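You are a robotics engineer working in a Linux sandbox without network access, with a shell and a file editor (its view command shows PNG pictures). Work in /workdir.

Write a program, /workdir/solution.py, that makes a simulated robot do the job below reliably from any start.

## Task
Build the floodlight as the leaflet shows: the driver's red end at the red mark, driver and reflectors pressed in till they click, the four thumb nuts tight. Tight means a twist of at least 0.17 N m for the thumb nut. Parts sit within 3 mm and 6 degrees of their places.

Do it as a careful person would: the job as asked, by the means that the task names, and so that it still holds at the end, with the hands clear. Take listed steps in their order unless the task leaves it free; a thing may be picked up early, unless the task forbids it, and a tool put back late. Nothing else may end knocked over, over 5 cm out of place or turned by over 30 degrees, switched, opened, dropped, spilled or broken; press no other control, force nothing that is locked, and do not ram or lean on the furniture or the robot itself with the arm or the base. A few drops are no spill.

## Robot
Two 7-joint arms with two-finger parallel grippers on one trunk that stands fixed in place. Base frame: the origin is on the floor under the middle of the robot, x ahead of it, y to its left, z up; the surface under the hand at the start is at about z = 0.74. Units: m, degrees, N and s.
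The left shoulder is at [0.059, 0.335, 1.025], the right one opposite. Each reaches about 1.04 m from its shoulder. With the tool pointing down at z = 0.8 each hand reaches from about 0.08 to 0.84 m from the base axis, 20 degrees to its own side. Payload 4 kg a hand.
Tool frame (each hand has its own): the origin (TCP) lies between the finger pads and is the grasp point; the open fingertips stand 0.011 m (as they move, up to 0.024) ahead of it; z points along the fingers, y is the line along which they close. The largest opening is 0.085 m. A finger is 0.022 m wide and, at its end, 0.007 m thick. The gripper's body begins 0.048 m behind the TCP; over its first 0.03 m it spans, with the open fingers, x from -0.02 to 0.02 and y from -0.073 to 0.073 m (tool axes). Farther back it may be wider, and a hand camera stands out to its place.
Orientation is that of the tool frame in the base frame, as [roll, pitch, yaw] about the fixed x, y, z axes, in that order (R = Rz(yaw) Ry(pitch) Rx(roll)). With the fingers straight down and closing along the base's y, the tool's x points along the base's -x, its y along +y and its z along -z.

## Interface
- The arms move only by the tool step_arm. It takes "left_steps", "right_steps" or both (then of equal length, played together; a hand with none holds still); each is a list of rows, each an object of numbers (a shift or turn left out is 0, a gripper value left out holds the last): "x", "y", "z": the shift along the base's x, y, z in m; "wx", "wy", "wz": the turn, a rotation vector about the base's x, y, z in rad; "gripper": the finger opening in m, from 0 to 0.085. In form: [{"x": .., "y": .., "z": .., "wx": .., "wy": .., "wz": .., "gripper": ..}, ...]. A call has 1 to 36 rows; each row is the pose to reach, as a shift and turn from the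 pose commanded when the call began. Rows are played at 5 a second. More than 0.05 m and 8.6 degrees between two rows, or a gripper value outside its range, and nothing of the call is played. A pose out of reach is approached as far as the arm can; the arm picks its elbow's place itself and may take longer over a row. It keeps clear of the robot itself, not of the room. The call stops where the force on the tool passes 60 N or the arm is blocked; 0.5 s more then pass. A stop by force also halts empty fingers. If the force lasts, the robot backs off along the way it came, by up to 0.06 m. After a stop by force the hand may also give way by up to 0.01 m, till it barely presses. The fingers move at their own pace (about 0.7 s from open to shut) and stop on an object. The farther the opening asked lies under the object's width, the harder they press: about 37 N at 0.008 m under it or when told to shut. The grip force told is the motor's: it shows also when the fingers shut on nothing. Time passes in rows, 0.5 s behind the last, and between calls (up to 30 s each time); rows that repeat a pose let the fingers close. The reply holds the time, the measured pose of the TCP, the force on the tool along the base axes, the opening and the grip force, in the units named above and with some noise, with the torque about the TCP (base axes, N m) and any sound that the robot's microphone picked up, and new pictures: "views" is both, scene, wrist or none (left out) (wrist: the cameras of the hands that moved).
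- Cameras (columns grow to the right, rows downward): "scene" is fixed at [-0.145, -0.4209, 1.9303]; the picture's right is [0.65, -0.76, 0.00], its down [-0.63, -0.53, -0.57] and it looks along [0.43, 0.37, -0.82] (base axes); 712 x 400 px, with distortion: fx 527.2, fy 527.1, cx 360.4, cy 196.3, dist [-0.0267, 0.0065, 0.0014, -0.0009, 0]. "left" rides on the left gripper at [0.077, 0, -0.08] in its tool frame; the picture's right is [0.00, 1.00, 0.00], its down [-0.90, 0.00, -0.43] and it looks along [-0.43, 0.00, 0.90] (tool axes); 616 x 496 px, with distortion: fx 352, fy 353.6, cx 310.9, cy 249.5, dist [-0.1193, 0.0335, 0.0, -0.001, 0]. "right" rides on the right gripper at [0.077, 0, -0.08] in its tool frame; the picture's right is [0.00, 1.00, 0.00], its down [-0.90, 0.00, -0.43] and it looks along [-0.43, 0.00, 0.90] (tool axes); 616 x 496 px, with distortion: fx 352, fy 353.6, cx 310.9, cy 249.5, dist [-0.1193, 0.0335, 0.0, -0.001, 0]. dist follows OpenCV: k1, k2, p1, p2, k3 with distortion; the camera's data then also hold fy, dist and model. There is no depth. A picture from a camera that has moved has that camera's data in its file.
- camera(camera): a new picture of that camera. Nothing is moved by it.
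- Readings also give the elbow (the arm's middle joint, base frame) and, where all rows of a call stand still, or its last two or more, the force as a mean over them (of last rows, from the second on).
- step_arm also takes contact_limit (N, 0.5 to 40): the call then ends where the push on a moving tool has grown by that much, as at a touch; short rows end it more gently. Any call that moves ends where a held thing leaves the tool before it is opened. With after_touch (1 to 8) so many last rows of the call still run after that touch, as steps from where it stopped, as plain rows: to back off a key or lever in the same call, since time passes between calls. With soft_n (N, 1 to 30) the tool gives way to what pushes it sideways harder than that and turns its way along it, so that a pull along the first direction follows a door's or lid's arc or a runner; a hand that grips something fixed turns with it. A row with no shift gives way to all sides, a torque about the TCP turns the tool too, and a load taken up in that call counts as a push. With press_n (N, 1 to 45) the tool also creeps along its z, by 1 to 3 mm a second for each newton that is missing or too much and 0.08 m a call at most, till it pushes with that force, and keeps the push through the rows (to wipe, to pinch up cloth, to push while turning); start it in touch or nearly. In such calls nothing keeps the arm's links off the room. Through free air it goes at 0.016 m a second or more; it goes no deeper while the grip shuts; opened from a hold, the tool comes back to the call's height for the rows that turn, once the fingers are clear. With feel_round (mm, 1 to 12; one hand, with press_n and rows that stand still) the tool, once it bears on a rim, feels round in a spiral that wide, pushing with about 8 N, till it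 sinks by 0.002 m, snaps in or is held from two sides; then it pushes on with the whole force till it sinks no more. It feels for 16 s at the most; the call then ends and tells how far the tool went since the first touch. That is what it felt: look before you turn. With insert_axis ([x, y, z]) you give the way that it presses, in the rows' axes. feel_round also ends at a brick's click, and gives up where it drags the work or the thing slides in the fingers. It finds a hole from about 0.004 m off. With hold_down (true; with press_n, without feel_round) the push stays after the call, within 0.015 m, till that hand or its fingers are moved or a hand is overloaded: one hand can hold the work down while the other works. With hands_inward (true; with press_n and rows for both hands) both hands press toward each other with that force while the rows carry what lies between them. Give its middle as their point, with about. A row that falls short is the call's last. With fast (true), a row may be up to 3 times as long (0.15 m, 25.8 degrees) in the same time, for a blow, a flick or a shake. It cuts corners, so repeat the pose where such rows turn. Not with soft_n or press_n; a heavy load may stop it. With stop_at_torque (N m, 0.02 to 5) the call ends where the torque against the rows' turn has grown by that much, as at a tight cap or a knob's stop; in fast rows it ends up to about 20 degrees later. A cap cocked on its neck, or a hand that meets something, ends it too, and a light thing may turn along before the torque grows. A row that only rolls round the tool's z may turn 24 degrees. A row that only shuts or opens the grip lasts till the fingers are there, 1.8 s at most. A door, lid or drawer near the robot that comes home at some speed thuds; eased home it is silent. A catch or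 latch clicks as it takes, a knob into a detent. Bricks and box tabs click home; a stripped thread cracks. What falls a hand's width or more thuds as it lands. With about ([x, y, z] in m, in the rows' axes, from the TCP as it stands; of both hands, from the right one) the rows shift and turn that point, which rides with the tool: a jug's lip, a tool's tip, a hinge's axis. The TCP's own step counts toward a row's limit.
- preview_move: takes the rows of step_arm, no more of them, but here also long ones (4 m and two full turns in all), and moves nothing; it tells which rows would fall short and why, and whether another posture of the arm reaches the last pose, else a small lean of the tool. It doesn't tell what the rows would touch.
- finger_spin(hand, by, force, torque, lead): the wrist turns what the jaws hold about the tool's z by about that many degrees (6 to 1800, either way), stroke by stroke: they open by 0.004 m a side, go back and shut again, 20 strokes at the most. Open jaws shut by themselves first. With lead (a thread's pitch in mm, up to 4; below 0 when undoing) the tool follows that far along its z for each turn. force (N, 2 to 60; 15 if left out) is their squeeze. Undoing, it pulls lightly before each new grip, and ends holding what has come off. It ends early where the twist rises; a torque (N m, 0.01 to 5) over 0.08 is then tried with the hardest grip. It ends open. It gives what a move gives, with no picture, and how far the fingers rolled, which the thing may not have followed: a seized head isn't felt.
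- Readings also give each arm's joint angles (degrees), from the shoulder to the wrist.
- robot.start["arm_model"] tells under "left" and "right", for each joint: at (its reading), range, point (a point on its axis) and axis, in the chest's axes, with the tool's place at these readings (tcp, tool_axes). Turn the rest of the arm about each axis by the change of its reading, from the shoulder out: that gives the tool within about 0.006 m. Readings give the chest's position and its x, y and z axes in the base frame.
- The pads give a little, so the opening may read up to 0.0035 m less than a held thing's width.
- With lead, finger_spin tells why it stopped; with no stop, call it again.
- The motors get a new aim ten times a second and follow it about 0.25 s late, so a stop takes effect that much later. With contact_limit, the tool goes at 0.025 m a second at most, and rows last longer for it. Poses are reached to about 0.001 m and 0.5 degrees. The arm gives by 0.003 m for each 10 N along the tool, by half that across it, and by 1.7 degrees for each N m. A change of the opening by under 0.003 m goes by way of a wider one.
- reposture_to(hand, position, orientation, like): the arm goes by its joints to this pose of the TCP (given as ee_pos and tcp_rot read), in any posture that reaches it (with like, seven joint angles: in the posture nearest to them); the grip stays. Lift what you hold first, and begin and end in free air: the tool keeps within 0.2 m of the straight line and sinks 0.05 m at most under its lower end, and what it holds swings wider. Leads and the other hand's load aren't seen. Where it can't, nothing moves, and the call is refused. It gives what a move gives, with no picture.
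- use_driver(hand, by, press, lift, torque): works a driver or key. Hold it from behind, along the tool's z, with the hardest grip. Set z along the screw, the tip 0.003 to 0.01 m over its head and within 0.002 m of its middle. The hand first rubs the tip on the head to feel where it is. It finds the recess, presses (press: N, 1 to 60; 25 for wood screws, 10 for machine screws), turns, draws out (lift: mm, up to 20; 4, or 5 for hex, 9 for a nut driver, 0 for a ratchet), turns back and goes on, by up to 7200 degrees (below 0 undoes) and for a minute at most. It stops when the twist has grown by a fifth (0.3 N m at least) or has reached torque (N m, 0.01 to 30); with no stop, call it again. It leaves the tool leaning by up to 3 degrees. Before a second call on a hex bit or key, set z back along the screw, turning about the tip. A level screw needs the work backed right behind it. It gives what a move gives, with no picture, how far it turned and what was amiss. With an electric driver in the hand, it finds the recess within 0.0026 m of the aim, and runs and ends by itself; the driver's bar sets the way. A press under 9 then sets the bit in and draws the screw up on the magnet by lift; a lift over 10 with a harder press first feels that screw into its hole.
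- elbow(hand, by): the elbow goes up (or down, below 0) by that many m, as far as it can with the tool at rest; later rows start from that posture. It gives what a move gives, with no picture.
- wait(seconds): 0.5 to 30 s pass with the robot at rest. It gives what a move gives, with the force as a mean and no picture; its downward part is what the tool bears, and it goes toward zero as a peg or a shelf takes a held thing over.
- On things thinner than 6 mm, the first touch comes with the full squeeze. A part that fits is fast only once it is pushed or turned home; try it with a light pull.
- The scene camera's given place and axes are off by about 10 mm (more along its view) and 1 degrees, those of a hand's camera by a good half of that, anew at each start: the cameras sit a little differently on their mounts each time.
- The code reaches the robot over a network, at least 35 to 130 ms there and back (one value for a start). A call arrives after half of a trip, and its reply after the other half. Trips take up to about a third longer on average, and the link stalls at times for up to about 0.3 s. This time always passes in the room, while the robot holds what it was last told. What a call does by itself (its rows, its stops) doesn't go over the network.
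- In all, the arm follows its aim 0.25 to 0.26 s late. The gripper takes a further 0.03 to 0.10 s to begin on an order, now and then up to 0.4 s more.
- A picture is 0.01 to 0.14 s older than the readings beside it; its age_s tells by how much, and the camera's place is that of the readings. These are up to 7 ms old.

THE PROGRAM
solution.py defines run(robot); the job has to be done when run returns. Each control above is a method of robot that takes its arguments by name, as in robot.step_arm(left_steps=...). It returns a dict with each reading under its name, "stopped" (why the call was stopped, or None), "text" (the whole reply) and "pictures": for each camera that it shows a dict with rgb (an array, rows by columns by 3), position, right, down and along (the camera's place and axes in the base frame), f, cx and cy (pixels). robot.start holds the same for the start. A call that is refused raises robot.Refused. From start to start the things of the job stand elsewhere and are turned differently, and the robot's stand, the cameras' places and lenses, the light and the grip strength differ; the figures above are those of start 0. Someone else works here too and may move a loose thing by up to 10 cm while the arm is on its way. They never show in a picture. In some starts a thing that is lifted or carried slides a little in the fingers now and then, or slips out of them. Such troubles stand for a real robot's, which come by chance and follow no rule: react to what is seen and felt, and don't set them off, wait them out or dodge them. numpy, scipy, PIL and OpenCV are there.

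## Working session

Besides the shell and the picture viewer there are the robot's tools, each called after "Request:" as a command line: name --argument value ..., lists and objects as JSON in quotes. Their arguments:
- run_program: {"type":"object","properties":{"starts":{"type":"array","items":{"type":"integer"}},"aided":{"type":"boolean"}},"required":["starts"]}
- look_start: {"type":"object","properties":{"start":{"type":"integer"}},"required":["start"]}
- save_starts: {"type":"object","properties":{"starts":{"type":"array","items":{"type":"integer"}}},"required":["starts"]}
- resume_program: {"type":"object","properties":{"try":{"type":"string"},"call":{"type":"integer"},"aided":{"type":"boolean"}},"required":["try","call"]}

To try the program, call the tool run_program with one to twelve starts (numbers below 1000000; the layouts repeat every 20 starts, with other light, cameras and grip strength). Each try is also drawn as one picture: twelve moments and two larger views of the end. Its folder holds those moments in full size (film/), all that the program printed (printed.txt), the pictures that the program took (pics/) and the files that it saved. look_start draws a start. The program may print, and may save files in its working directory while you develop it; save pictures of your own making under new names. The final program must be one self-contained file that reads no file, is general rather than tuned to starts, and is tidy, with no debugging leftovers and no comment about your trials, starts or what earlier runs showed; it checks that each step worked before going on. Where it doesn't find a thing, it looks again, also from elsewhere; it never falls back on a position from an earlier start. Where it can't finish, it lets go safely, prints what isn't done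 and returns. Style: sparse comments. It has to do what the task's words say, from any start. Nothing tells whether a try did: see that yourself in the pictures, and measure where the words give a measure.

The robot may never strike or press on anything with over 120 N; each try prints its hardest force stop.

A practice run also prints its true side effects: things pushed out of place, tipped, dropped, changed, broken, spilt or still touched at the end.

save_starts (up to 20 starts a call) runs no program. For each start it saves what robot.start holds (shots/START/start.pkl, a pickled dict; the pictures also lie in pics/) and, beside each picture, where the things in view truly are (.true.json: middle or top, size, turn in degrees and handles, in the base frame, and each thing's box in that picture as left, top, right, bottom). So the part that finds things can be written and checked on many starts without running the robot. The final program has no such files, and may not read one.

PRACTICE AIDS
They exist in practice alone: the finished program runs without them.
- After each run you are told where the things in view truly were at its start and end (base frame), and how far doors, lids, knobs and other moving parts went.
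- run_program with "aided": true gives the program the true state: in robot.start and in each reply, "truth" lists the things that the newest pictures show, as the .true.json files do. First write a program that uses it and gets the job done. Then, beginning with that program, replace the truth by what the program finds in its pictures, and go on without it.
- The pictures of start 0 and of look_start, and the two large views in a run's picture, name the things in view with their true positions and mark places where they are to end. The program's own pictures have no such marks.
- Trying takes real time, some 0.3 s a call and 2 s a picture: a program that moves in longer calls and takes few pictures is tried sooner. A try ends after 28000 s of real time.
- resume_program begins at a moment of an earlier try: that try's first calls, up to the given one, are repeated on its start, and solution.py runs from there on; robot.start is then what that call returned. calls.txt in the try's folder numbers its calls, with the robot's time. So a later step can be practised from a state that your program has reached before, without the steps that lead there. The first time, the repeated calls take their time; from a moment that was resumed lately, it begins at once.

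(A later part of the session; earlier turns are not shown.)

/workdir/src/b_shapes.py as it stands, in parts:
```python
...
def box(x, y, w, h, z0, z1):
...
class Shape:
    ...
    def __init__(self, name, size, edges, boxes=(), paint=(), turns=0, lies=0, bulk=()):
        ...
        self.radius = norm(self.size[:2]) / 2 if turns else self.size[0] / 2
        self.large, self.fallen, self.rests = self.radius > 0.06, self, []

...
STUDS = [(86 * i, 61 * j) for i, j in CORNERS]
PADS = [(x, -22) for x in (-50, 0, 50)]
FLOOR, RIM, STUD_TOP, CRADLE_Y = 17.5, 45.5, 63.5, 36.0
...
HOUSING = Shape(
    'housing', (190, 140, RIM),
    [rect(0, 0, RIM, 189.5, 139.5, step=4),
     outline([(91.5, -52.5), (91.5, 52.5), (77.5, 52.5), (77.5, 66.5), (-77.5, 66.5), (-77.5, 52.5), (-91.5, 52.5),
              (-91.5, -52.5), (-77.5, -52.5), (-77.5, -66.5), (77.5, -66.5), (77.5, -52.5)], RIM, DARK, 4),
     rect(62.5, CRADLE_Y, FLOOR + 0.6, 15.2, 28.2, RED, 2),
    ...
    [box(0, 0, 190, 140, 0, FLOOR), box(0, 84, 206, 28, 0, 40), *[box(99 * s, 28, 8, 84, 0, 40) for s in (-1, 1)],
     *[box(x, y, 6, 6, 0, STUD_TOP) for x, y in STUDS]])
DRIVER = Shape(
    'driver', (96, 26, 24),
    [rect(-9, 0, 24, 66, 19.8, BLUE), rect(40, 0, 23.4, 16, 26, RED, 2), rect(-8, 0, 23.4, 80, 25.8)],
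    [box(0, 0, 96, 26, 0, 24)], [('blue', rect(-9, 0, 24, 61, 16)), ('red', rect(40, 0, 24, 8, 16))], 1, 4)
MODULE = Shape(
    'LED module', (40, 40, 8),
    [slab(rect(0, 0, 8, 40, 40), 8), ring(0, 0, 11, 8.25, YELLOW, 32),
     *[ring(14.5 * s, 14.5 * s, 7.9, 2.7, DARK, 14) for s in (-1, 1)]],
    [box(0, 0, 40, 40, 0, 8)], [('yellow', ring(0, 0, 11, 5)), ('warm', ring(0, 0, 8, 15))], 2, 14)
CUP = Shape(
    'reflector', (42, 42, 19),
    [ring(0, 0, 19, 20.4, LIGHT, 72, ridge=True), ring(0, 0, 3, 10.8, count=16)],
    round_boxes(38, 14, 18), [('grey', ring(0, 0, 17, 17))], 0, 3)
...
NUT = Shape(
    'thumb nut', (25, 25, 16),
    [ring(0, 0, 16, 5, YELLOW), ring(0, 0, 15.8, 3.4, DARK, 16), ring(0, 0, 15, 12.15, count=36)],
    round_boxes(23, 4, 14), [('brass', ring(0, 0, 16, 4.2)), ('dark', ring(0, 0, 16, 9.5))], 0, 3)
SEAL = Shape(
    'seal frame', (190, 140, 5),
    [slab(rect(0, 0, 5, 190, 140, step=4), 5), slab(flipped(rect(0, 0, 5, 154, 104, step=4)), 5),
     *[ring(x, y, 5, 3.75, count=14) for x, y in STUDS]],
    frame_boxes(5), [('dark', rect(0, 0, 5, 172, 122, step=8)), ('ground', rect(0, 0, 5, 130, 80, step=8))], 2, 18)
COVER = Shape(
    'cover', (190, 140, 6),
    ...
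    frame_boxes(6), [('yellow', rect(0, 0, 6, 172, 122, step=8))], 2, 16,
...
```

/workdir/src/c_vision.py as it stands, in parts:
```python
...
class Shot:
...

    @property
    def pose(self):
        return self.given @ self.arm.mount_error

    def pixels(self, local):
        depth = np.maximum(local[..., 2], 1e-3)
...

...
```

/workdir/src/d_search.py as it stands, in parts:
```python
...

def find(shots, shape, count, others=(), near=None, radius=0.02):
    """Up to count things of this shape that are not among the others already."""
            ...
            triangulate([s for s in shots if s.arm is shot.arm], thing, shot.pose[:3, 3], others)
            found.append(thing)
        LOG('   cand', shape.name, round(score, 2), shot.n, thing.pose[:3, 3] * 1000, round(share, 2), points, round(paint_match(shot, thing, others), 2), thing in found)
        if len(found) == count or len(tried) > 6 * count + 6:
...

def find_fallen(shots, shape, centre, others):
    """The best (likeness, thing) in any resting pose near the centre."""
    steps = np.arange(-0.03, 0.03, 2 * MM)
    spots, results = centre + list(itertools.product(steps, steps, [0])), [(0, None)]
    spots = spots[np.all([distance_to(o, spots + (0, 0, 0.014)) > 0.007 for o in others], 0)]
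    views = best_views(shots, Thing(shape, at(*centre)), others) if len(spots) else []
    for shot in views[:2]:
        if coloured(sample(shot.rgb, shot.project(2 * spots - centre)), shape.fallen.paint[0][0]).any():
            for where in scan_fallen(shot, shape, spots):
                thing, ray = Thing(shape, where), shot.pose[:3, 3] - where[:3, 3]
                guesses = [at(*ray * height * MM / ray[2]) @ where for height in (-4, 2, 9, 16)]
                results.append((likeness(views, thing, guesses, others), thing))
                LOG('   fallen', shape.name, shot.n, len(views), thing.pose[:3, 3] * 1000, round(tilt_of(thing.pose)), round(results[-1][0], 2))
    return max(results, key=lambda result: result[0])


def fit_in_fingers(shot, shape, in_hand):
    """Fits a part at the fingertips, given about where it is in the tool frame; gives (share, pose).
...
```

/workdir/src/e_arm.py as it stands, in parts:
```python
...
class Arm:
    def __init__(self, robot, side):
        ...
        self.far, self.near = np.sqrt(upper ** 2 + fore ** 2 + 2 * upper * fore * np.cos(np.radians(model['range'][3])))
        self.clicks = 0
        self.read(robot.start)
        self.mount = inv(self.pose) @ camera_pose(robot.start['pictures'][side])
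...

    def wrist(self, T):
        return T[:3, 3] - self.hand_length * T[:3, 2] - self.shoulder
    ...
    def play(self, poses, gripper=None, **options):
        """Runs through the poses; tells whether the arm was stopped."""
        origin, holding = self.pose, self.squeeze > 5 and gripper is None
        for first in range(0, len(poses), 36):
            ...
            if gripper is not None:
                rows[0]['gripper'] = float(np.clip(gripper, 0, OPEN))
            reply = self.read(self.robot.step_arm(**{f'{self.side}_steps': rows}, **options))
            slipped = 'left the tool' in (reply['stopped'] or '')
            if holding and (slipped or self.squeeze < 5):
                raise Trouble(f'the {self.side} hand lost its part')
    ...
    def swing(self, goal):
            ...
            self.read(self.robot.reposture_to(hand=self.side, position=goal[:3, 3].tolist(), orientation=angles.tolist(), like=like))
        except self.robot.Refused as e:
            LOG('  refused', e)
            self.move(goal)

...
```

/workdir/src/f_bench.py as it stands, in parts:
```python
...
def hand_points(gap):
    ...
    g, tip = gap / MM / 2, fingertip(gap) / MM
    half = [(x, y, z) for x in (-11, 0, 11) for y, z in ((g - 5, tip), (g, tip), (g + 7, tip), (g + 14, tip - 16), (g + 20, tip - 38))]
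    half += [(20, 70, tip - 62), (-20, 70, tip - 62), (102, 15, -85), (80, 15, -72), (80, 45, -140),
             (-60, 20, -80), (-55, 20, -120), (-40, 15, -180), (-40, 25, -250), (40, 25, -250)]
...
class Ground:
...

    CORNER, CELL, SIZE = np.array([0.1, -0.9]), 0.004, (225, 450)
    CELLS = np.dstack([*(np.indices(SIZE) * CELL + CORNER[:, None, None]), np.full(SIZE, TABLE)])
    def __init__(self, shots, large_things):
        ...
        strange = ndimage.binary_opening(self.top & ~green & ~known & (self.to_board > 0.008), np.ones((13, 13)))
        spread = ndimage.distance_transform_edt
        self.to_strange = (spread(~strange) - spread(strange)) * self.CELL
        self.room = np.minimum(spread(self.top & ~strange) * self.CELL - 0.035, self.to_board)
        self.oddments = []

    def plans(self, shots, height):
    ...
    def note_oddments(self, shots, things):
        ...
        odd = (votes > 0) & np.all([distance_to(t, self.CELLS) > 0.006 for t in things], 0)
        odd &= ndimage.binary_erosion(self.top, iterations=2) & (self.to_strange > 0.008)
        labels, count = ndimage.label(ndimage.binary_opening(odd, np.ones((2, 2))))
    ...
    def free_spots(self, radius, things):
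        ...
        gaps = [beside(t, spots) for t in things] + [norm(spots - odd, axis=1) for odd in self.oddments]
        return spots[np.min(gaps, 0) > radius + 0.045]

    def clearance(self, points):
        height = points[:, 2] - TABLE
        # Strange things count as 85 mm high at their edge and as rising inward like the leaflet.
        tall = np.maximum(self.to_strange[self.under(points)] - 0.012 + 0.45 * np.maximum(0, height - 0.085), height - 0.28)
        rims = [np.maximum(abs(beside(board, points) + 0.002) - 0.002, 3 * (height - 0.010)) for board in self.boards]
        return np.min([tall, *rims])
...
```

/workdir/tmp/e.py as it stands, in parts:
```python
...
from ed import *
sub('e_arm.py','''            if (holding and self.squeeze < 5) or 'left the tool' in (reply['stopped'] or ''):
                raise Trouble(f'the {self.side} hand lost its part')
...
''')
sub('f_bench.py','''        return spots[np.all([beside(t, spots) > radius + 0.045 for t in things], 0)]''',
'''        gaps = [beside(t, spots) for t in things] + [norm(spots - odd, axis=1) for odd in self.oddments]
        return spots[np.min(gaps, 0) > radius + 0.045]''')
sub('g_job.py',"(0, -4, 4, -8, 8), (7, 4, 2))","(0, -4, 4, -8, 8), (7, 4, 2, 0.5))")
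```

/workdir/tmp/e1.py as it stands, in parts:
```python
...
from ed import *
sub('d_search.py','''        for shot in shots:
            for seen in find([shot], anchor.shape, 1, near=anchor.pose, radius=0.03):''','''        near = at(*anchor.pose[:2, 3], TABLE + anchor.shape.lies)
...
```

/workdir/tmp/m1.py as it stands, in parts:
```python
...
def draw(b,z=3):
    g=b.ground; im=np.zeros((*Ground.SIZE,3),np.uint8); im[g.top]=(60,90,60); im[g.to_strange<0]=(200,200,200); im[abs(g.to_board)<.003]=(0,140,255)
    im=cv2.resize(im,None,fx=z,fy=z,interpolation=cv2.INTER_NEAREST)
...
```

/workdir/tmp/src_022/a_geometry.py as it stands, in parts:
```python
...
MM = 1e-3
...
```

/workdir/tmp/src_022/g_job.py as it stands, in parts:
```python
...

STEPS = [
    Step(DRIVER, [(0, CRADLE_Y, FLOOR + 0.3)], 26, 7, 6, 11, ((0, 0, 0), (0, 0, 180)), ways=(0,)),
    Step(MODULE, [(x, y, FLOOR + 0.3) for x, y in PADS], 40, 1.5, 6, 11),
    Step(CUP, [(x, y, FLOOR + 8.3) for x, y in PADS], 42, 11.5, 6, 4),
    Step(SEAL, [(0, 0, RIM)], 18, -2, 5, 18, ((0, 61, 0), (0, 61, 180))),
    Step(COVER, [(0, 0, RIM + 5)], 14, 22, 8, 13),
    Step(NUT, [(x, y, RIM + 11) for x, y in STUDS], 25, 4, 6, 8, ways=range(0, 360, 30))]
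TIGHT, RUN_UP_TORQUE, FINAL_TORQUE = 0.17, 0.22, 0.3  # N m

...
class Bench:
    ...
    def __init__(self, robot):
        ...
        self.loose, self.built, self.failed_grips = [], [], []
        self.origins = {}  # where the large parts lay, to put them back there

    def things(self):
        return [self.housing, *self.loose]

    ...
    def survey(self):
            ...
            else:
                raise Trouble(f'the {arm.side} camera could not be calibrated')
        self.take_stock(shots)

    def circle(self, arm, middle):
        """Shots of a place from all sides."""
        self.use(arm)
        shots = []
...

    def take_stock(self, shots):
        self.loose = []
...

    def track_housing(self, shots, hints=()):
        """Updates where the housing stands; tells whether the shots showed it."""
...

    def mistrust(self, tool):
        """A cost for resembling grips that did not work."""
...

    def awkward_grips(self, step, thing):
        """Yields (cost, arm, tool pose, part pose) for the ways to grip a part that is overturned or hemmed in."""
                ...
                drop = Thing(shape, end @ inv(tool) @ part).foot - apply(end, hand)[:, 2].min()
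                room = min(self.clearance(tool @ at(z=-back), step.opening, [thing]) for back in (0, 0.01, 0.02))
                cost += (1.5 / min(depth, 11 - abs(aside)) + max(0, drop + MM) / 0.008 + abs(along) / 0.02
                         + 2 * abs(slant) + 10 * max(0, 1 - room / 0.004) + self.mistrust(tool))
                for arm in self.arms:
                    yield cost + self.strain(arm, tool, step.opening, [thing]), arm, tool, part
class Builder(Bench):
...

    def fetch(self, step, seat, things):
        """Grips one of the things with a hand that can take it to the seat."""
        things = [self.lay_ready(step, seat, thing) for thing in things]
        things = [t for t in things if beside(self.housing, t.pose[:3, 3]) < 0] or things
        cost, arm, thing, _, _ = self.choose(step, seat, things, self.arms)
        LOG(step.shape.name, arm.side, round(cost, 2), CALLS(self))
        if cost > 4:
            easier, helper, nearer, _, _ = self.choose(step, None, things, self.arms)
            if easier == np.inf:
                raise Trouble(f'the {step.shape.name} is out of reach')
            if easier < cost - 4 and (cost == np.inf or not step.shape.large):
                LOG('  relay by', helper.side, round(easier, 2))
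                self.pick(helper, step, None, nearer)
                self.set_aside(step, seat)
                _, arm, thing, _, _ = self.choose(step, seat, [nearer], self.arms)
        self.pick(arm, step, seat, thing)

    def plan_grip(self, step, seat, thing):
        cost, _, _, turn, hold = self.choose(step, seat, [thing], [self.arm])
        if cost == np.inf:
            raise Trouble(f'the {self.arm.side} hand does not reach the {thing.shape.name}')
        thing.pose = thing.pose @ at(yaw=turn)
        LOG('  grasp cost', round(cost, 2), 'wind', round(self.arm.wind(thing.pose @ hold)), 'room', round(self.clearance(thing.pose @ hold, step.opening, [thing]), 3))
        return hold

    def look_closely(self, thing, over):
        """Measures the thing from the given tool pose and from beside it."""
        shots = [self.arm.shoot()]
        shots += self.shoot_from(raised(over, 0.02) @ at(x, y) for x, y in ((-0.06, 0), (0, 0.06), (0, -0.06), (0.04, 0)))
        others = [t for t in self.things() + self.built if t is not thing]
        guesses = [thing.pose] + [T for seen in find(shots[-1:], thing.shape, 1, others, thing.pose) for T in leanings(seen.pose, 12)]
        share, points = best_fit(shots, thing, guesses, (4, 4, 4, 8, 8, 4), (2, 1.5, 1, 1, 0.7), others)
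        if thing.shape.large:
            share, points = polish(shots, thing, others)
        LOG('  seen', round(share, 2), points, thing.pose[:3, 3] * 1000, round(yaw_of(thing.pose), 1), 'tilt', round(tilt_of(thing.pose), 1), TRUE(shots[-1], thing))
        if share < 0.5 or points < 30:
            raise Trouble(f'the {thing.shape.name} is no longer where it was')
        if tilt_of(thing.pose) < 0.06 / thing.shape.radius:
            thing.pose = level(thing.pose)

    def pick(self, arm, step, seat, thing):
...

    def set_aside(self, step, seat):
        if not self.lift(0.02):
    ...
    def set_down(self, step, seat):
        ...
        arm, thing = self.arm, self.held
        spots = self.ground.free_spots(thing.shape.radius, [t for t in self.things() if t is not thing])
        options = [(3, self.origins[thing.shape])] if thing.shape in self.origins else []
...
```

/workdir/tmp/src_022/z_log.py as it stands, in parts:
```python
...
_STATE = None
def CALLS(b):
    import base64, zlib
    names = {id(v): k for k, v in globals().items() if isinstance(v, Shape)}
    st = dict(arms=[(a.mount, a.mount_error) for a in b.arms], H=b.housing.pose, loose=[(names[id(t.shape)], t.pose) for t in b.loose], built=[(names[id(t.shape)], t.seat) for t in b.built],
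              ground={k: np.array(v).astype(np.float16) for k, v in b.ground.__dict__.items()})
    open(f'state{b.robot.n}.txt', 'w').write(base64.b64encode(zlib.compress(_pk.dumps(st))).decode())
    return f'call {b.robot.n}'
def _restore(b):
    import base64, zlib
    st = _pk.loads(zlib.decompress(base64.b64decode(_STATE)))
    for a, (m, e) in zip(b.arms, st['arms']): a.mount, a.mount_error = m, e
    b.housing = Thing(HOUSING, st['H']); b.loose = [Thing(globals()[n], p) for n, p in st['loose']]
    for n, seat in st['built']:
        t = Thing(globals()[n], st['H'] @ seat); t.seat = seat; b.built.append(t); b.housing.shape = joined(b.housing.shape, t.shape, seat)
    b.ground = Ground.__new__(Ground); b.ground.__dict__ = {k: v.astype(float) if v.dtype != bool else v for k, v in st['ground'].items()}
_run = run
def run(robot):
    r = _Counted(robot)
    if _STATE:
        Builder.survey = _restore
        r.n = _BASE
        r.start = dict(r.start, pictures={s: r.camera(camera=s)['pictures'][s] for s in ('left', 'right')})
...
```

```bash
cd /workdir && python3 - <<'E'
import sys; sys.path.insert(0,'tmp')
from ed import *
# shapes
sub('b_shapes.py',"""     *[box(x, y, 6, 6, 0, STUD_TOP) for x, y in STUDS]])""","""     *[box(x, y, 6, 6, 0, STUD_TOP) for x, y in STUDS],
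     *[box(x + 14.5 * s, y + 14.5 * s, 5, 5, 0, FLOOR + 9) for x, y in PADS for s in (-1, 1)]])""")
sub('b_shapes.py',"self.large, self.fallen, self.rests = self.radius > 0.06, self, []","self.large, self.fallen, self.rests = self.radius > 0.06, self, [at()]")
# search
sub('d_search.py','''def find(shots, shape, count, others=(), near=None, radius=0.02):''','''def find(shots, shape, count, others=(), near=None, radius=0.02, credible=lambda thing: True):''')
sub('d_search.py','''            found.append(thing)
        LOG''','''            if credible(thing):
                found.append(thing)
        LOG''')
# arm
sub('e_arm.py',"""        self.clicks = 0
""","""        self.clicks, self.asked_gap = 0, OPEN
""")
sub('e_arm.py',"""    def wrist(self, T):""","""    @property
    def holding(self):
        return self.squeeze > 5 and self.gap > self.asked_gap + 0.002

    def wrist(self, T):""")
sub('e_arm.py',"origin, holding = self.pose, self.squeeze > 5 and gripper is None","origin, carrying = self.pose, self.holding and gripper is None")
sub('e_arm.py',"rows[0]['gripper'] = float(np.clip(gripper, 0, OPEN))","rows[0]['gripper'] = self.asked_gap = float(np.clip(gripper, 0, OPEN))")
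sub('e_arm.py',"if holding and (slipped or self.squeeze < 5):","if carrying and (slipped or not self.holding):")
sub('e_arm.py',"""        except self.robot.Refused as e:
            LOG('  refused', e)
""","""        except self.robot.Refused:
            LOG('  refused swing')
""")
# bench
sub('f_bench.py',"""    half = [(x, y, z) for x in (-11, 0, 11) for y, z in ((g - 5, tip), (g, tip), (g + 7, tip), (g + 14, tip - 16), (g + 20, tip - 38))]
""","""    profile = (g - 3, tip), (g, tip), (g + 3.5, tip), (g + 7, tip), (g + 10.5, tip - 8), (g + 14, tip - 16), (g + 20, tip - 38)
    half = [(x, y, z) for x in (-11, -5.5, 0, 5.5, 11) for y, z in profile]
""")
between('g_job.py',"STEPS = [","TIGHT,","""STEPS = [
    Step(DRIVER, [(0, CRADLE_Y, FLOOR + 0.3)], 26, 7, 4, 11, ((0, 0, 0), (0, 0, 180)), ways=(0,)),
    Step(MODULE, [(x, y, FLOOR + 0.3) for x, y in PADS], 40, 1.5, 4, 11),
    Step(CUP, [(x, y, FLOOR + 8.3) for x, y in PADS], 42, 11.5, 4, 4),
    Step(SEAL, [(0, 0, RIM)], 18, -2, 5, 18, ((0, 61, 0), (0, 61, 180))),
    Step(COVER, [(0, 0, RIM + 5)], 14, 22, 8, 13),
    Step(NUT, [(x, y, RIM + 11) for x, y in STUDS], 25, 4, 4, 8, ways=range(0, 360, 30))]
""")
sub('g_job.py',"""        self.origins = {}  # where the large parts lay, to put them back there
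""","""        self.origins = {}  # where the large parts lay, to put them back there
        self.uneven = []  # the modules' pedestals and the board with rails
        self.blemishes = []  # oddments that were there from the beginning
""")
sub('g_job.py',"""                raise Trouble(f'the {arm.side} camera could not be calibrated')
        self.take_stock(shots)
""","""                raise Trouble(f'the {arm.side} camera could not be calibrated')
        self.take_stock(shots)
        self.blemishes = self.ground.oddments
        self.uneven = [copy.copy(t) for t in self.loose if t.shape is MODULE]
        self.uneven += [b for b in self.ground.boards if all(beside(b, t.middle) > 0 for t in self.uneven)]
""")
between('g_job.py',"    def take_stock(","    def track_housing(",'''    def lacking(self, step):
        return len(step.seats) - sum(t.shape is step.shape for t in self.loose + self.built)

    def credible(self, thing):
        """Whether a small part can really lie there: print on a label or on the leaflet may look like one."""
        cell = self.ground.under(thing.middle)
        borne = thing.foot < TABLE + 0.025 or any(t.shape.large and beside(t, thing.middle) < 0.04 for t in self.things())
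        return thing.shape.large or (borne and self.ground.top[cell] and self.ground.to_strange[cell] > 0)

    def take_stock(self, shots):
        self.loose = []
        for step in STEPS:
            if step.shape.large and self.lacking(step):
                self.loose += find(shots, step.shape, 1, self.things())
        self.ground = Ground(shots, self.things())
        for step in STEPS:
            if not step.shape.large and self.lacking(step):
                self.loose += find(shots, step.shape, self.lacking(step), self.things() + self.built, credible=self.credible)
        self.ground.note_oddments(shots, self.things())
        LOG('stock', [(t.shape.name[:3], *(t.pose[:3, 3] * 1000).round().astype(int).tolist()) for t in self.things()], len(self.ground.boards))

    def look_again(self, step, attempt):
        shots, before = self.overview(attempt), self.housing.pose
        seen = find(shots, self.housing.shape, 1, near=before, radius=0.13)
        if seen and apart(seen[0].pose, before) > 0.002:
            self.housing.pose = at(*seen[0].pose[:2, 3], before[2, 3], yaw_of(before) + wrap(yaw_of(seen[0].pose) - yaw_of(before), 180))
        if not self.track_housing(shots):
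            raise Trouble('the housing is not to be seen')
        self.take_stock(shots)
        if not step.shape.large:
            self.seek_fallen(step, shots)

    def suspect_places(self, step):
        """Where a fallen part may lie, likeliest first; each place is a list of points."""
        oddments = sorted(self.ground.oddments, key=lambda p: norm(p - self.housing.middle))
        new = [[p] for p in oddments if all(norm(p - old) > 0.012 for old in self.blemishes)]
        grid = np.array(list(itertools.product((-0.055, 0, 0.055), (-0.03, 0.03), [0])))
        floors = [self.housing.pose @ at(z=step.seats[0][2, 3])] + [t.pose for t in self.loose if t.shape.large]
        return new[:2] + [apply(floors[0], grid)] + new[2:5] + [apply(T, grid) for T in floors[1:]] + [[p] for p in oddments[:3]]

    def seek_fallen(self, step, shots):
        """Looks closely at doubtful parts, and at suspect places while a part of this step is missing."""
        doubtful = [t for t in self.loose if t.shape is step.shape
                    and likeness(best_views(shots, t, self.things()), t, [t.pose], self.things()) < 0.9]
        LOG('  doubtful', [t.pose[:3, 3] * 1000 for t in doubtful], 'oddments', np.array(self.ground.oddments)[:, :2].round(2).tolist())
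        self.loose = [t for t in self.loose if t not in doubtful]
        visited, vague = [], [(0, None)]
        for centres in [[np.r_[t.middle[:2], max(t.foot, TABLE)]] for t in doubtful] + self.suspect_places(step):
            if self.lacking(step) and (len(centres) > 1 or all(norm(centres[0] - p) > 0.02 for p in visited)):
                visited.append(centres[0])
                score, thing = self.examine(step.shape, centres)
                if score > 0.82:
                    self.loose.append(thing)
                else:
                    vague.append((score, thing))
        score, thing = max(vague, key=lambda result: result[0])
        if self.lacking(step) and score > 0.7:
            self.loose.append(thing)

    def examine(self, shape, centres):
        """Looks at a place from all sides for a part in any pose; gives the best (likeness, thing)."""
        middle = np.mean(centres, 0) + (0, 0, 0.01)
        shots = self.circle(min(self.arms, key=lambda arm: norm(arm.shoulder - middle)), middle)
        results = [result for centre in centres for result in find_fallen(shots, shape, centre, self.things() + self.built)]
        score, thing = max((r for r in results if self.credible(r[1])), key=lambda result: result[0], default=(0, None))
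        LOG('  examined', middle * 1000, [s.n for s in shots], round(score, 2), thing and (round(tilt_of(thing.pose)), thing.middle * 1000, TRUE(shots[-1], thing)))
        return score, thing

''')
between('d_search.py',"def find_fallen(","def fit_in_fingers(",'''def find_fallen(shots, shape, centre, others):
    """Yields (likeness, thing) for the likeliest resting poses near the centre."""
    steps = np.arange(-0.03, 0.03, 2 * MM)
    spots = centre + list(itertools.product(steps, steps, [0]))
    spots = spots[np.all([distance_to(o, spots + (0, 0, 0.014)) > 0.007 for o in others], 0)]
    views = best_views(shots, Thing(shape, at(*centre)), others) if len(spots) else []
    for shot in views[:2]:
        if coloured(sample(shot.rgb, shot.project(2 * spots - centre)), shape.fallen.paint[0][0]).any():
            for where in scan_fallen(shot, shape, spots):
                thing, ray = Thing(shape, where), shot.pose[:3, 3] - where[:3, 3]
                guesses = [at(*ray * height * MM / ray[2]) @ where for height in (-4, 2, 9, 16)]
                yield likeness(views, thing, guesses, others), thing


''')
sub('g_job.py',"        return thing.shape.large or (borne and self.ground.top[cell] and self.ground.to_strange[cell] > 0)","        return borne and self.ground.top[cell] and self.ground.to_strange[cell] > 0")
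between('g_job.py',"    def mistrust(","    def awkward_grips(",'''    def risk(self, step, thing, tool):
        """A cost for little room on the way to a grip, and for resembling grips that did not work."""
        room = min(self.clearance(tool @ at(z=-back), step.opening, [thing]) for back in (0, 0.012, 0.024, APPROACH))
        failures = sum(np.exp(-(apart(tool, T) / 0.008) ** 2) * (tool[:3, 1] @ T[:3, 1]) ** 8 for T in self.failed_grips)
        return 8 * max(0, 1 - room / 0.003) + 5 * failures

    def pick_option(self, arm, step, thing, hold):
        if thing.overturned:
            return np.inf, 0
        tools = {turn: thing.pose @ at(yaw=turn) @ hold for turn in np.arange(0, 360, 360 / (thing.shape.turns or 24))}
        return min((self.strain(arm, T, step.opening, [thing]) + self.risk(step, thing, T), turn) for turn, T in tools.items())

    def place_option(self, arm, step, seat, hold):
        return min((self.strain(arm, self.housing.pose @ seat @ at(yaw=way) @ hold, step.opening, self.things()), way)
                   for way in step.ways)

    def choose(self, step, seat, things, arms):
        """The easiest (cost, arm, thing, turn, hold) to pick one of the things and, if given, reach the seat."""
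        options = []
        for arm, hold in itertools.product(arms, step.holds):
            placing = 0 if seat is None else self.place_option(arm, step, seat, hold)[0]
            for thing in things:
                picking, turn = self.pick_option(arm, step, thing, hold)
                options.append((picking + placing, arm, thing, turn, hold))
        return min(options, key=lambda option: option[0])

    def assign(self, step, seat, things):
        """Gives (cost, arm, thing, seat) for the next pick; no seat if the thing is to be passed to the other hand."""
        cost, arm, thing, _, _ = self.choose(step, seat, things, self.arms)
        LOG(step.shape.name, arm.side, round(cost, 2), CALLS(self))
        if cost == np.inf or (cost > 4 and not step.shape.large):
            placing = min(self.place_option(a, step, seat, hold)[0] for a in self.arms for hold in step.holds)
            picking, helper, nearer, _, _ = self.choose(step, None, things, self.arms)
            if placing == np.inf:
                raise Trouble(f'the seat of the {step.shape.name} is out of reach')
            if picking + placing < cost - 4:
                LOG('  relay by', helper.side, round(picking, 2))
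                return picking, helper, nearer, None
        return cost, arm, thing, seat

''')
sub('g_job.py',"""                room = min(self.clearance(tool @ at(z=-back), step.opening, [thing]) for back in (0, 0.01, 0.02))
                cost += (1.5 / min(depth, 11 - abs(aside)) + max(0, drop + MM) / 0.008 + abs(along) / 0.02
                         + 2 * abs(slant) + 10 * max(0, 1 - room / 0.004) + self.mistrust(tool))
""","""                cost += (1.5 / min(depth, 11 - abs(aside)) + max(0, drop + MM) / 0.008 + abs(along) / 0.01
                         + 2 * abs(slant) + self.risk(step, thing, tool))
""")
between('g_job.py',"    def fetch(","    def set_aside(",'''    def fetch(self, step, seat, things):
        """Grips one of the things with a hand that can take it to the seat, laying it ready first if need be."""
        things = [t for t in things if beside(self.housing, t.middle) < 0] or things
        for _ in range(7):
            cost, arm, thing, bound_for = self.assign(step, seat, things)
            if cost < np.inf:
                self.use(arm)
                self.look_closely(step, thing, self.plan_grip(step, bound_for, thing))
                hold = self.plan_grip(step, bound_for, thing)
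                cost = self.pick_option(arm, step, thing, hold)[0]
            other_grips = self.awkward_grips(step, thing) if cost > 7 and not step.shape.large else ()
            other_cost, *grip = min(other_grips, key=lambda option: option[0], default=[np.inf])
            if other_cost + 5 < cost:
                LOG('  turning', grip[0].side, round(other_cost, 2), 'lean', round(tilt_of(grip[1] @ DOWN)), best_lean(inv(grip[1]) @ grip[2]), 'waist', apply(inv(grip[1]) @ grip[2], step.waist) * 1000, 'room', round(self.clearance(grip[1], step.opening, [thing]), 3))
                things = [self.lay_ready(step, seat, thing, *grip)]
            elif cost < np.inf:
                self.grasp(step, thing, thing.pose @ hold, thing.shape.size[2] + fingertip(step.opening) - hold[2, 3] + 0.005)
                if bound_for is seat:
                    return
                self.set_aside(step, seat)
                things = [thing]
            else:
                raise Trouble(f'the {step.shape.name} is out of reach')
        raise Trouble(f'the {step.shape.name} could not be laid ready')

    def plan_grip(self, step, seat, thing):
        cost, _, _, turn, hold = self.choose(step, seat, [thing], [self.arm])
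        if cost == np.inf:
            raise Trouble(f'the {self.arm.side} hand does not reach the {thing.shape.name}')
        thing.pose = thing.pose @ at(yaw=turn)
        LOG('  grasp cost', round(cost, 2), 'wind', round(self.arm.wind(thing.pose @ hold)), 'room', round(self.clearance(thing.pose @ hold, step.opening, [thing]), 3))
        return hold

    def look_closely(self, step, thing, hold):
        """Measures the thing from above its grip and from beside that."""
        over = raised(self.aloft(level(thing.pose) @ hold), 0.25 * thing.shape.radius)
        self.travel(over, step.opening + 0.004)
        shots = [self.arm.shoot()]
        shots += self.shoot_from(raised(over, 0.02) @ at(x, y) for x, y in ((-0.06, 0), (0, 0.06), (0, -0.06), (0.04, 0)))
        others = [t for t in self.things() + self.built if t is not thing]
        guesses = [thing.pose] + [T for seen in find(shots[-1:], thing.shape, 1, others, thing.pose) for T in leanings(seen.pose, 12)]
        share, points = best_fit(shots, thing, guesses, (4, 4, 4, 8, 8, 4), (2, 1.5, 1, 1, 0.7), others)
        if thing.shape.large:
            share, points = polish(shots, thing, others)
        LOG('  seen', round(share, 2), points, thing.pose[:3, 3] * 1000, round(yaw_of(thing.pose), 1), 'tilt', round(tilt_of(thing.pose), 1), TRUE(shots[-1], thing))
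        if share < 0.5 or points < 30:
            raise Trouble(f'the {thing.shape.name} is no longer where it was')
        if tilt_of(thing.pose) < 0.06 / thing.shape.radius:
            thing.pose = level(thing.pose)

    def grasp(self, step, thing, goal, approach):
        arm, before = self.arm, goal @ at(z=-approach)
        self.travel(self.aloft(goal @ at(z=-APPROACH)), step.opening)
        if arm.play(arm.path([goal @ at(z=-APPROACH), before], 0.008), contact_limit=7):
            self.failed_grips.append(goal)
            raise Trouble(f'the hand met something over the {thing.shape.name}')
        arm.settle(before, 0.6 * MM)
        seen = Thing(thing.shape, None)
        share, _ = best_fit([arm.shoot()], seen, [thing.pose], (2, 2, 2, 2, 2, 1), (2, 1.5, 1, 0.7))
        LOG('  before', round(share, 2), twist(inv(thing.pose) @ seen.pose) * 1000)
        if share < 0.35 or apart(seen.pose, thing.pose) > 0.0035:
            raise Trouble(f'the {thing.shape.name} is no longer between the fingers')
        self.failed_grips.append(goal)
        if arm.feel(goal, 5, 2 * MM):
            if norm(arm.pose[:3, 3] - goal[:3, 3]) > 0.003:
                raise Trouble(f'the fingers met something beside the {thing.shape.name}')
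            goal = arm.pose @ at(z=-MM - fingertip(step.width) + fingertip(step.opening))
        arm.settle(goal, 0.4 * MM)
        if thing.shape.large:
            self.origins.setdefault(thing.shape, thing.pose)
        self.held, self.in_hand = thing, inv(arm.pose) @ thing.pose
        arm.grip(step.width - 0.012)
        LOG('  gap', arm.gap, arm.squeeze, arm.force)
        if not -0.005 < arm.gap - step.width < 0.003:
            self.held = None
            raise Trouble(f'the fingers did not close on the {thing.shape.name}')
        self.failed_grips.pop()

    def lay_ready(self, step, seat, thing, arm, tool, where):
        """Takes a part into the open; a quarter turn is a grip leaning one way, let go leaning the other."""
        thing.pose = where
        self.use(arm)
        self.grasp(step, thing, tool, APPROACH)
        self.set_aside(step, seat)
        self.loose.remove(thing)
        score, thing = self.examine(step.shape, [np.r_[thing.middle[:2], TABLE + 0.003]])
        if score < 0.7:
            raise Trouble(f'the {step.shape.name} is not where it was set down')
        self.loose.append(thing)
        return thing

''')
sub('g_job.py',"TIGHT, RUN_UP","APPROACH = 0.036\nTIGHT, RUN_UP")
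sub('g_job.py',"spots = self.ground.free_spots(thing.shape.radius, [t for t in self.things() if t is not thing])","spots = self.ground.free_spots(thing.shape.radius, [t for t in self.things() + self.uneven if t is not thing])")
sub('f_bench.py',"self.room = np.minimum(spread(self.top & ~strange) * self.CELL - 0.035, self.to_board)","self.room = np.minimum(spread(self.top & ~strange) * self.CELL - 0.035, abs(self.to_board + 0.002) - 0.002)")
sub('f_bench.py',"return spots[np.min(gaps, 0) > radius + 0.045]","return spots[np.min(gaps, 0) > radius + 0.025]")
between('z_log.py',"def CALLS(b):","_run = run",'''def CALLS(b):
    import base64, zlib
    names = {id(v): k for k, v in globals().items() if isinstance(v, Shape)}
    pack = lambda L: [(names[id(t.shape)], t.pose) for t in L]
    st = dict(arms=[(a.mount, a.mount_error) for a in b.arms], balance=[a.balance for a in b.arms], H=b.housing.pose, loose=pack(b.loose), built=[(names[id(t.shape)], t.seat) for t in b.built],
              boards=pack(b.ground.boards), uneven=pack(b.uneven), blemishes=b.blemishes,
              ground={k: np.array(v).astype(np.float16) for k, v in b.ground.__dict__.items() if k != 'boards'})
    open(f'state{b.robot.n}.txt', 'w').write(base64.b64encode(zlib.compress(_pk.dumps(st))).decode())
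    return f'call {b.robot.n}'
def _restore(b):
    import base64, zlib
    st = _pk.loads(zlib.decompress(base64.b64decode(_STATE)))
    unpack = lambda k: [Thing(globals()[n], p) for n, p in st.get(k, [])]
    for a, (m, e) in zip(b.arms, st['arms']): a.mount, a.mount_error = m, e
    for a, w in zip(b.arms, st.get('balance', [])): a.balance = w
    b.housing = Thing(HOUSING, st['H']); b.loose = unpack('loose'); b.uneven = unpack('uneven'); b.blemishes = st.get('blemishes', [])
    for n, seat in st['built']:
        t = Thing(globals()[n], st['H'] @ seat); t.seat = seat; b.built.append(t); b.housing.shape = joined(b.housing.shape, t.shape, seat)
    b.ground = Ground.__new__(Ground); b.ground.__dict__ = {k: v.astype(float) for k, v in st['ground'].items()}
    b.ground.boards = unpack('boards'); b.ground.top = b.ground.top > 0
''')
E
cat > tmp/f7.py <<'E'
import sys,time; sys.path.insert(0,'/workdir/tmp')
from f1 import *
import base64,zlib
dev.CALLS=lambda b:''
def bench(state,start=1):
    class R: pass
    R.start=pickle.load(open(f'/workdir/shots/{start}/start.pkl','rb'))
    b=Builder(R); st=pickle.loads(zlib.decompress(base64.b64decode(open(state).read())))
    unpack=lambda k:[Thing(globals()[n],p) for n,p in st.get(k,[])]
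    b.housing=Thing(HOUSING,st['H']); b.loose=unpack('loose'); b.uneven=unpack('uneven'); b.blemishes=st.get('blemishes',[])
    for n,seat in st['built']:
        t=Thing(globals()[n],st['H']@seat); t.seat=seat; b.built.append(t); b.housing.shape=joined(b.housing.shape,t.shape,seat)
    b.ground=Ground.__new__(Ground); b.ground.__dict__={k:v.astype(float) for k,v in st['ground'].items()}; b.ground.boards=unpack('boards')
    if 'top' in st['ground']: b.ground.top=b.ground.top>0
    return b
E
cat > tmp/m6.py <<'E'
from m2 import *
D=[d.split('/')[-1] for d in sorted(glob.glob('/workdir/runs/02[12]_*'))][int(sys.argv[1])::2]
for d in D:
    if not states(d): continue
    b,S=load(d,range(1,13)); t0=time.time(); b.take_stock(S); t1=time.time()
    b.uneven=[copy.copy(t) for t in b.loose if t.shape is MODULE]; b.uneven+=[x for x in b.ground.boards if all(beside(x,t.middle)>0 for t in b.uneven)]
    row=[]
    for st in STEPS:
        T=[t for t in b.loose if t.shape is st.shape]
        row.append(st.shape.name[:3]+' '+','.join(f'{b.choose(st,st.seats[0],[t],b.arms)[0]:.1f}' for t in T))
    sp=b.ground.free_spots(.028,b.things()+b.uneven); mid=[p for p in sp if min(a.margin(at(*p)@STEPS[1].holds[0]) for a in b.arms)>.03]
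    L=[likeness(best_views(S,t,b.things()),t,[t.pose],b.things()) for t in b.loose if not t.shape.large]
    print(d[-2:],len(b.loose),len(b.ground.boards),len(b.uneven),*row,'spots',len(mid),'like',round(min(L),2),round(t1-t0),flush=True)
E
cd tmp; export OMP_NUM_THREADS=1 OPENBLAS_NUM_THREADS=1; python3 m6.py 0 > o0.txt 2>&1 & python3 m6.py 1 > o1.txt 2>&1; wait; cat o0.txt o1.txt
```

```text
22 13 2 4 dri 0.2 LED 0.2,0.2,0.2 ref 0.2,0.2,0.7 sea 0.4 cov 0.3 thu 0.1,0.1,0.1,0.0 spots 12 like 1.07 13
24 13 2 4 dri 0.4 LED 0.2,0.6,0.2 ref 0.2,0.2,0.2 sea 0.3 cov 0.3 thu 0.0,0.1,1.3,0.1 spots 51 like 1.18 16
26 13 2 4 dri 0.3 LED 0.2,6.6,0.2 ref 2.5,0.2,1.0 sea 0.3 cov 0.3 thu 0.0,0.0,0.0,6.9 spots 33 like 0.55 18
30 13 2 4 dri 67.1 LED 0.1,0.1,0.1 ref 0.2,0.1,0.0 sea 0.1 cov 0.1 thu 0.0,0.0,0.0,1.0 spots 36 like 1.02 21
34 13 2 4 dri 0.4 LED 0.1,0.2,0.4 ref inf,0.1,0.1 sea 0.2 cov 0.3 thu 1.1,0.0,0.0,7.8 spots 10 like 0.96 19
32 13 2 4 dri 0.4 LED 0.1,0.3,0.4 ref 0.4,inf,0.1 sea 0.1 cov 0.1 thu 0.0,0.0,0.6,1.2 spots 37 like 1.07 13
35 13 2 4 dri 0.3 LED 0.3,0.2,0.2 ref 0.2,0.3,0.2 sea 0.7 cov 0.3 thu 0.0,0.0,0.0,0.0 spots 33 like 1.14 17
37 13 2 4 dri 0.3 LED 6.4,0.2,0.7 ref 0.2,0.3,0.3 sea 0.3 cov 0.3 thu 0.0,0.0,0.0,0.0 spots 25 like 1.01 17
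40 13 2 4 dri 0.2 LED 0.2,0.2,0.2 ref 0.2,0.2,0.2 sea 0.5 cov 0.3 thu 0.6,1.5,0.1,11.5 spots 34 like 1.0 18
47 13 2 4 dri 0.4 LED 0.2,0.2,0.2 ref 0.2,0.2,0.2 sea 0.2 cov 0.3 thu 0.3,1.8,7.6,0.0 spots 24 like 1.01 14
23 13 2 4 dri 0.7 LED 0.1,0.5,0.1 ref 0.7,0.1,0.2 sea 0.4 cov 0.2 thu 0.7,0.0,0.0,0.0 spots 41 like 1.08 13
25 13 2 4 dri 1.7 LED 0.1,0.1,0.1 ref 0.1,0.1,0.1 sea 0.2 cov 0.3 thu 0.0,0.6,0.1,1.8 spots 25 like 1.12 15
29 13 2 4 dri 0.5 LED 14.9,0.8,0.8 ref 0.2,0.9,0.9 sea 0.3 cov 0.7 thu 0.1,0.0,0.2,9.2 spots 55 like 0.92 19
31 13 2 4 dri 0.4 LED 1.0,3.1,0.1 ref 0.1,0.0,0.1 sea 0.4 cov 0.1 thu 0.2,0.0,0.2,0.1 spots 30 like 1.09 17
39 13 2 4 dri 0.2 LED 0.2,1.6,0.2 ref 0.2,0.3,0.2 sea 0.3 cov 0.2 thu 0.1,0.0,0.0,0.8 spots 34 like 1.07 13
33 13 2 4 dri 0.0 LED 0.0,0.1,0.1 ref 0.0,0.0,0.0 sea 0.1 cov 0.1 thu 0.0,0.0,0.0,4.7 spots 35 like 1.03 15
36 13 2 4 dri 2.4 LED 1.8,0.1,0.1 ref 0.7,0.1,0.1 sea 0.5 cov 0.2 thu 0.2,8.8,0.5,0.0 spots 60 like 1.12 13
38 13 2 4 dri 0.4 LED 0.1,0.1,0.1 ref 0.1,0.1,0.1 sea 0.2 cov 0.1 thu 0.5,0.0,0.2,0.2 spots 38 like 0.95 18
41 13 2 4 dri 0.3 LED 0.2,0.2,0.2 ref 1.4,1.4,0.2 sea 0.3 cov 0.3 thu 0.1,0.0,0.0,9.8 spots 41 like 1.04 16
48 13 2 4 dri 0.6 LED 0.0,1.1,0.1 ref 0.1,0.0,0.1 sea 0.4 cov 0.2 thu 5.1,0.0,0.7,7.2 spots 78 like 0.97 18
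```

```bash
cd /workdir && grep -A5 "^driver" runs/021_start30/log.txt | cut -c1-150; cat > tmp/m7.py <<'E'
from m2 import *
D=[d.split('/')[-1] for d in sorted(glob.glob('/workdir/runs/02[12]_*'))][int(sys.argv[1])::2]
for d in D:
    if not states(d): continue
    b,S=load(d,range(1,13)); b.ground=Ground(S,[t for t in b.things() if t.shape.large])
    for st in STEPS:
      for seat in st.seats:
        T=[t for t in b.loose if t.shape is st.shape]; t0=time.time()
        cost,arm,t,bf=b.assign(st,seat,T); t1=time.time()
        if cost>3 or bf is None:
            b.arm=arm; hold=b.plan_grip(st,bf,t); tool=t.pose@hold; P=apply(tool,hand_points(st.opening))
            near=min(((distance_to(o,P).min(),o.shape.name) for o in b.things() if o is not t))
            bo=b.ground.boards; g1=b.ground.clearance(P); b.ground.boards=[]; g2=b.ground.clearance(P); b.ground.boards=bo
            aw=min(b.awkward_grips(st,t),key=lambda o:o[0]); t2=time.time()
            print(d[-2:],st.shape.name,arm.side,round(cost,1),'relay' if bf is None else '',t.pose[:3,3]*1000,round(tilt_of(t.pose)),'near',round(near[0]*1000,1),near[1],'ground',round(g1*1000,1),'strange',round(g2*1000,1),'awk',round(aw[0],1),round(tilt_of(aw[2]@DOWN)),'t',round(t1-t0,1),round(t2-t1,1),flush=True)
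        b.loose.remove(t)
E
cd tmp; export OMP_NUM_THREADS=1 OPENBLAS_NUM_THREADS=1; python3 m7.py 0 > o0.txt 2>&1 & python3 m7.py 1 > o1.txt 2>&1; wait; cat o0.txt o1.txt
```

```text
driver left 0.28 call 52
  grasp cost 0.28 wind 146 room 0.009
   cand driver 1.31 24 [604.  -41.9 739.3] 0.87 150 1.0 True
  seen 0.88 302 [604.  -41.8 739.6] -68.3 tilt 0.2 
  grasp cost 0.28 wind 146 room 0.009
  before 0.88 [ 0.3  0.1  0.5  1.4 -1.4  0.1]
26 LED module right 4.8  [ 545.09 -185.99  753.95] 0 near 2.0 reflector ground 23.1 strange 118.1 awk 0.6 0 t 0.0 2.4
26 thumb nut left 6.9  [ 327.64 -141.07  741.07] 1 near 185.4 housing ground 1.4 strange 297.6 awk 0.8 35 t 0.3 5.4
30 driver left 67.1  [605.59 -41.13 740.5 ] 1 near 72.5 housing ground -16.0 strange -16.0 awk 1.8 55 t 0.1 5.0
34 thumb nut left 7.8  [ 327.08 -103.54  740.71] 1 near 175.4 housing ground 1.1 strange 294.2 awk 0.8 15 t 0.3 6.5
40 thumb nut left 11.5  [ 252.13 -170.36  745.28] 1 near 189.5 housing ground -0.1 strange 252.8 awk 0.8 0 t 0.3 7.7
47 thumb nut left 7.5  [ 446.88 -118.55  745.57] 1 near 63.2 housing ground 1.1 strange 212.0 awk 0.5 15 t 0.3 5.5
29 thumb nut left 9.1  [ 334.95 -236.99  741.33] 1 near 123.8 housing ground 0.6 strange 295.7 awk 0.9 40 t 0.3 6.7
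31 LED module right 3.1  [ 444.82 -187.64  753.32] 1 near 2.6 thumb nut ground 22.8 strange 117.5 awk 0.6 1 t 0.0 3.2
33 thumb nut left 4.7  [ 276.55 -138.97  740.59] 0 near 136.2 housing ground 2.1 strange 274.4 awk 1.0 32 t 0.3 6.2
36 thumb nut right 8.7  [ 361.59 -221.15  745.31] 1 near 152.4 housing ground 0.7 strange 132.3 awk 0.5 32 t 0.3 6.1
41 thumb nut left 9.8  [ 383.53 -210.98  745.49] 0 near 131.4 housing ground 0.4 strange 115.6 awk 0.6 55 t 0.3 5.6
48 thumb nut left 5.1  [ 251.58 -217.87  745.66] 0 near 41.7 thumb nut ground 1.9 strange 285.0 awk 0.8 15 t 0.4 4.0
48 thumb nut left 7.2  [ 227.84 -152.46  741.66] 2 near 36.2 housing ground 1.2 strange 349.7 awk 0.8 35 t 0.2 3.8
```

```bash
cd /workdir && python3 - <<'E'
import sys; sys.path.insert(0,'tmp')
from ed import *
sub('g_job.py',"return 8 * max(0, 1 - room / 0.003) + 5 * failures","return 2.5 * max(0, 1 - room / MM) + 5 * failures")
sub('g_job.py',"360 / (thing.shape.turns or 24)","360 / (thing.shape.turns or 48)")
sub('f_bench.py',"""        spread = ndimage.distance_transform_edt
        self.to_strange = (spread(~strange) - spread(strange)) * self.CELL
        self.room = np.minimum(spread(self.top & ~strange) * self.CELL - 0.035, abs(self.to_board + 0.002) - 0.002)
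        self.oddments = []
""","""        labels, _ = ndimage.label(strange)
        # A wide strange thing is the leaflet, which leans back from its front edge; the others count as 0.1 m high.
        wide = np.bincount(labels.ravel())[labels] * self.CELL ** 2 > 0.07
        heights = np.where(wide, np.minimum(2.2 * self.CELL * np.cumsum(strange, 0), 0.28), 0.1) * strange
        self.to_strange = np.array([self.distances(heights > z) for z in np.arange(16) * self.STOREY])
        self.room = np.minimum(self.distances(strange | ~self.top) - 0.035, abs(self.to_board + 0.002) - 0.002)
        self.oddments = []

    def distances(self, mask):
        \"\"\"How far each cell is from the mask; below 0 inside it.\"\"\"
        spread = ndimage.distance_transform_edt
        return (spread(~mask) - spread(mask)) * self.CELL if mask.any() else np.ones(self.SIZE)
""")
sub('f_bench.py',"CORNER, CELL, SIZE = np.array([0.1, -0.9]), 0.004, (225, 450)","CORNER, CELL, SIZE, STOREY = np.array([0.1, -0.9]), 0.004, (225, 450), 0.02")
sub('f_bench.py',"(self.to_strange > 0.008)","(self.to_strange[0] > 0.015)")
sub('f_bench.py',"""        # Strange things count as 85 mm high at their edge and as rising inward like the leaflet.
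        tall = np.maximum(self.to_strange[self.under(points)] - 0.012 + 0.45 * np.maximum(0, height - 0.085), height - 0.28)
""","""        storeys = np.clip(height // self.STOREY, 0, len(self.to_strange) - 1).astype(int)
        tall = self.to_strange[(storeys, *self.under(points))] - 0.008
""")
sub('g_job.py',"self.ground.to_strange[cell] > 0","self.ground.to_strange[0][cell] > 0")
s=open('tmp/m1.py').read().replace("im[g.to_strange<0]=(200,200,200)","h=(g.to_strange<0).sum(0); im[h>0]=(100+10*h[h>0])[:,None]"); open('tmp/m1.py','w').write(s)
E
cd tmp; export OMP_NUM_THREADS=1 OPENBLAS_NUM_THREADS=1; python3 m7.py 0 > o0.txt 2>&1 & python3 m7.py 1 > o1.txt 2>&1; wait; cat o0.txt o1.txt; python3 m2.py 021_start2{4,6,9} 021_start30 022_start3{2,5,7} 022_start47
```

```text
40 thumb nut left 5.9  [ 252.13 -170.36  745.28] 1 near 189.5 housing ground -0.1 strange 256.8 awk 0.8 0 t 0.4 4.2
29 thumb nut left 3.7  [ 334.95 -236.99  741.33] 1 near 123.8 housing ground 0.6 strange 299.7 awk 0.9 40 t 0.2 5.7
36 thumb nut right 3.4  [ 361.59 -221.15  745.31] 1 near 152.4 housing ground 0.7 strange 136.3 awk 0.5 32 t 0.3 6.2
41 thumb nut right 4.3  [ 383.53 -210.98  745.49] 0 near 109.3 housing ground 0.4 strange 124.1 awk 0.6 55 t 0.6 6.6
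```

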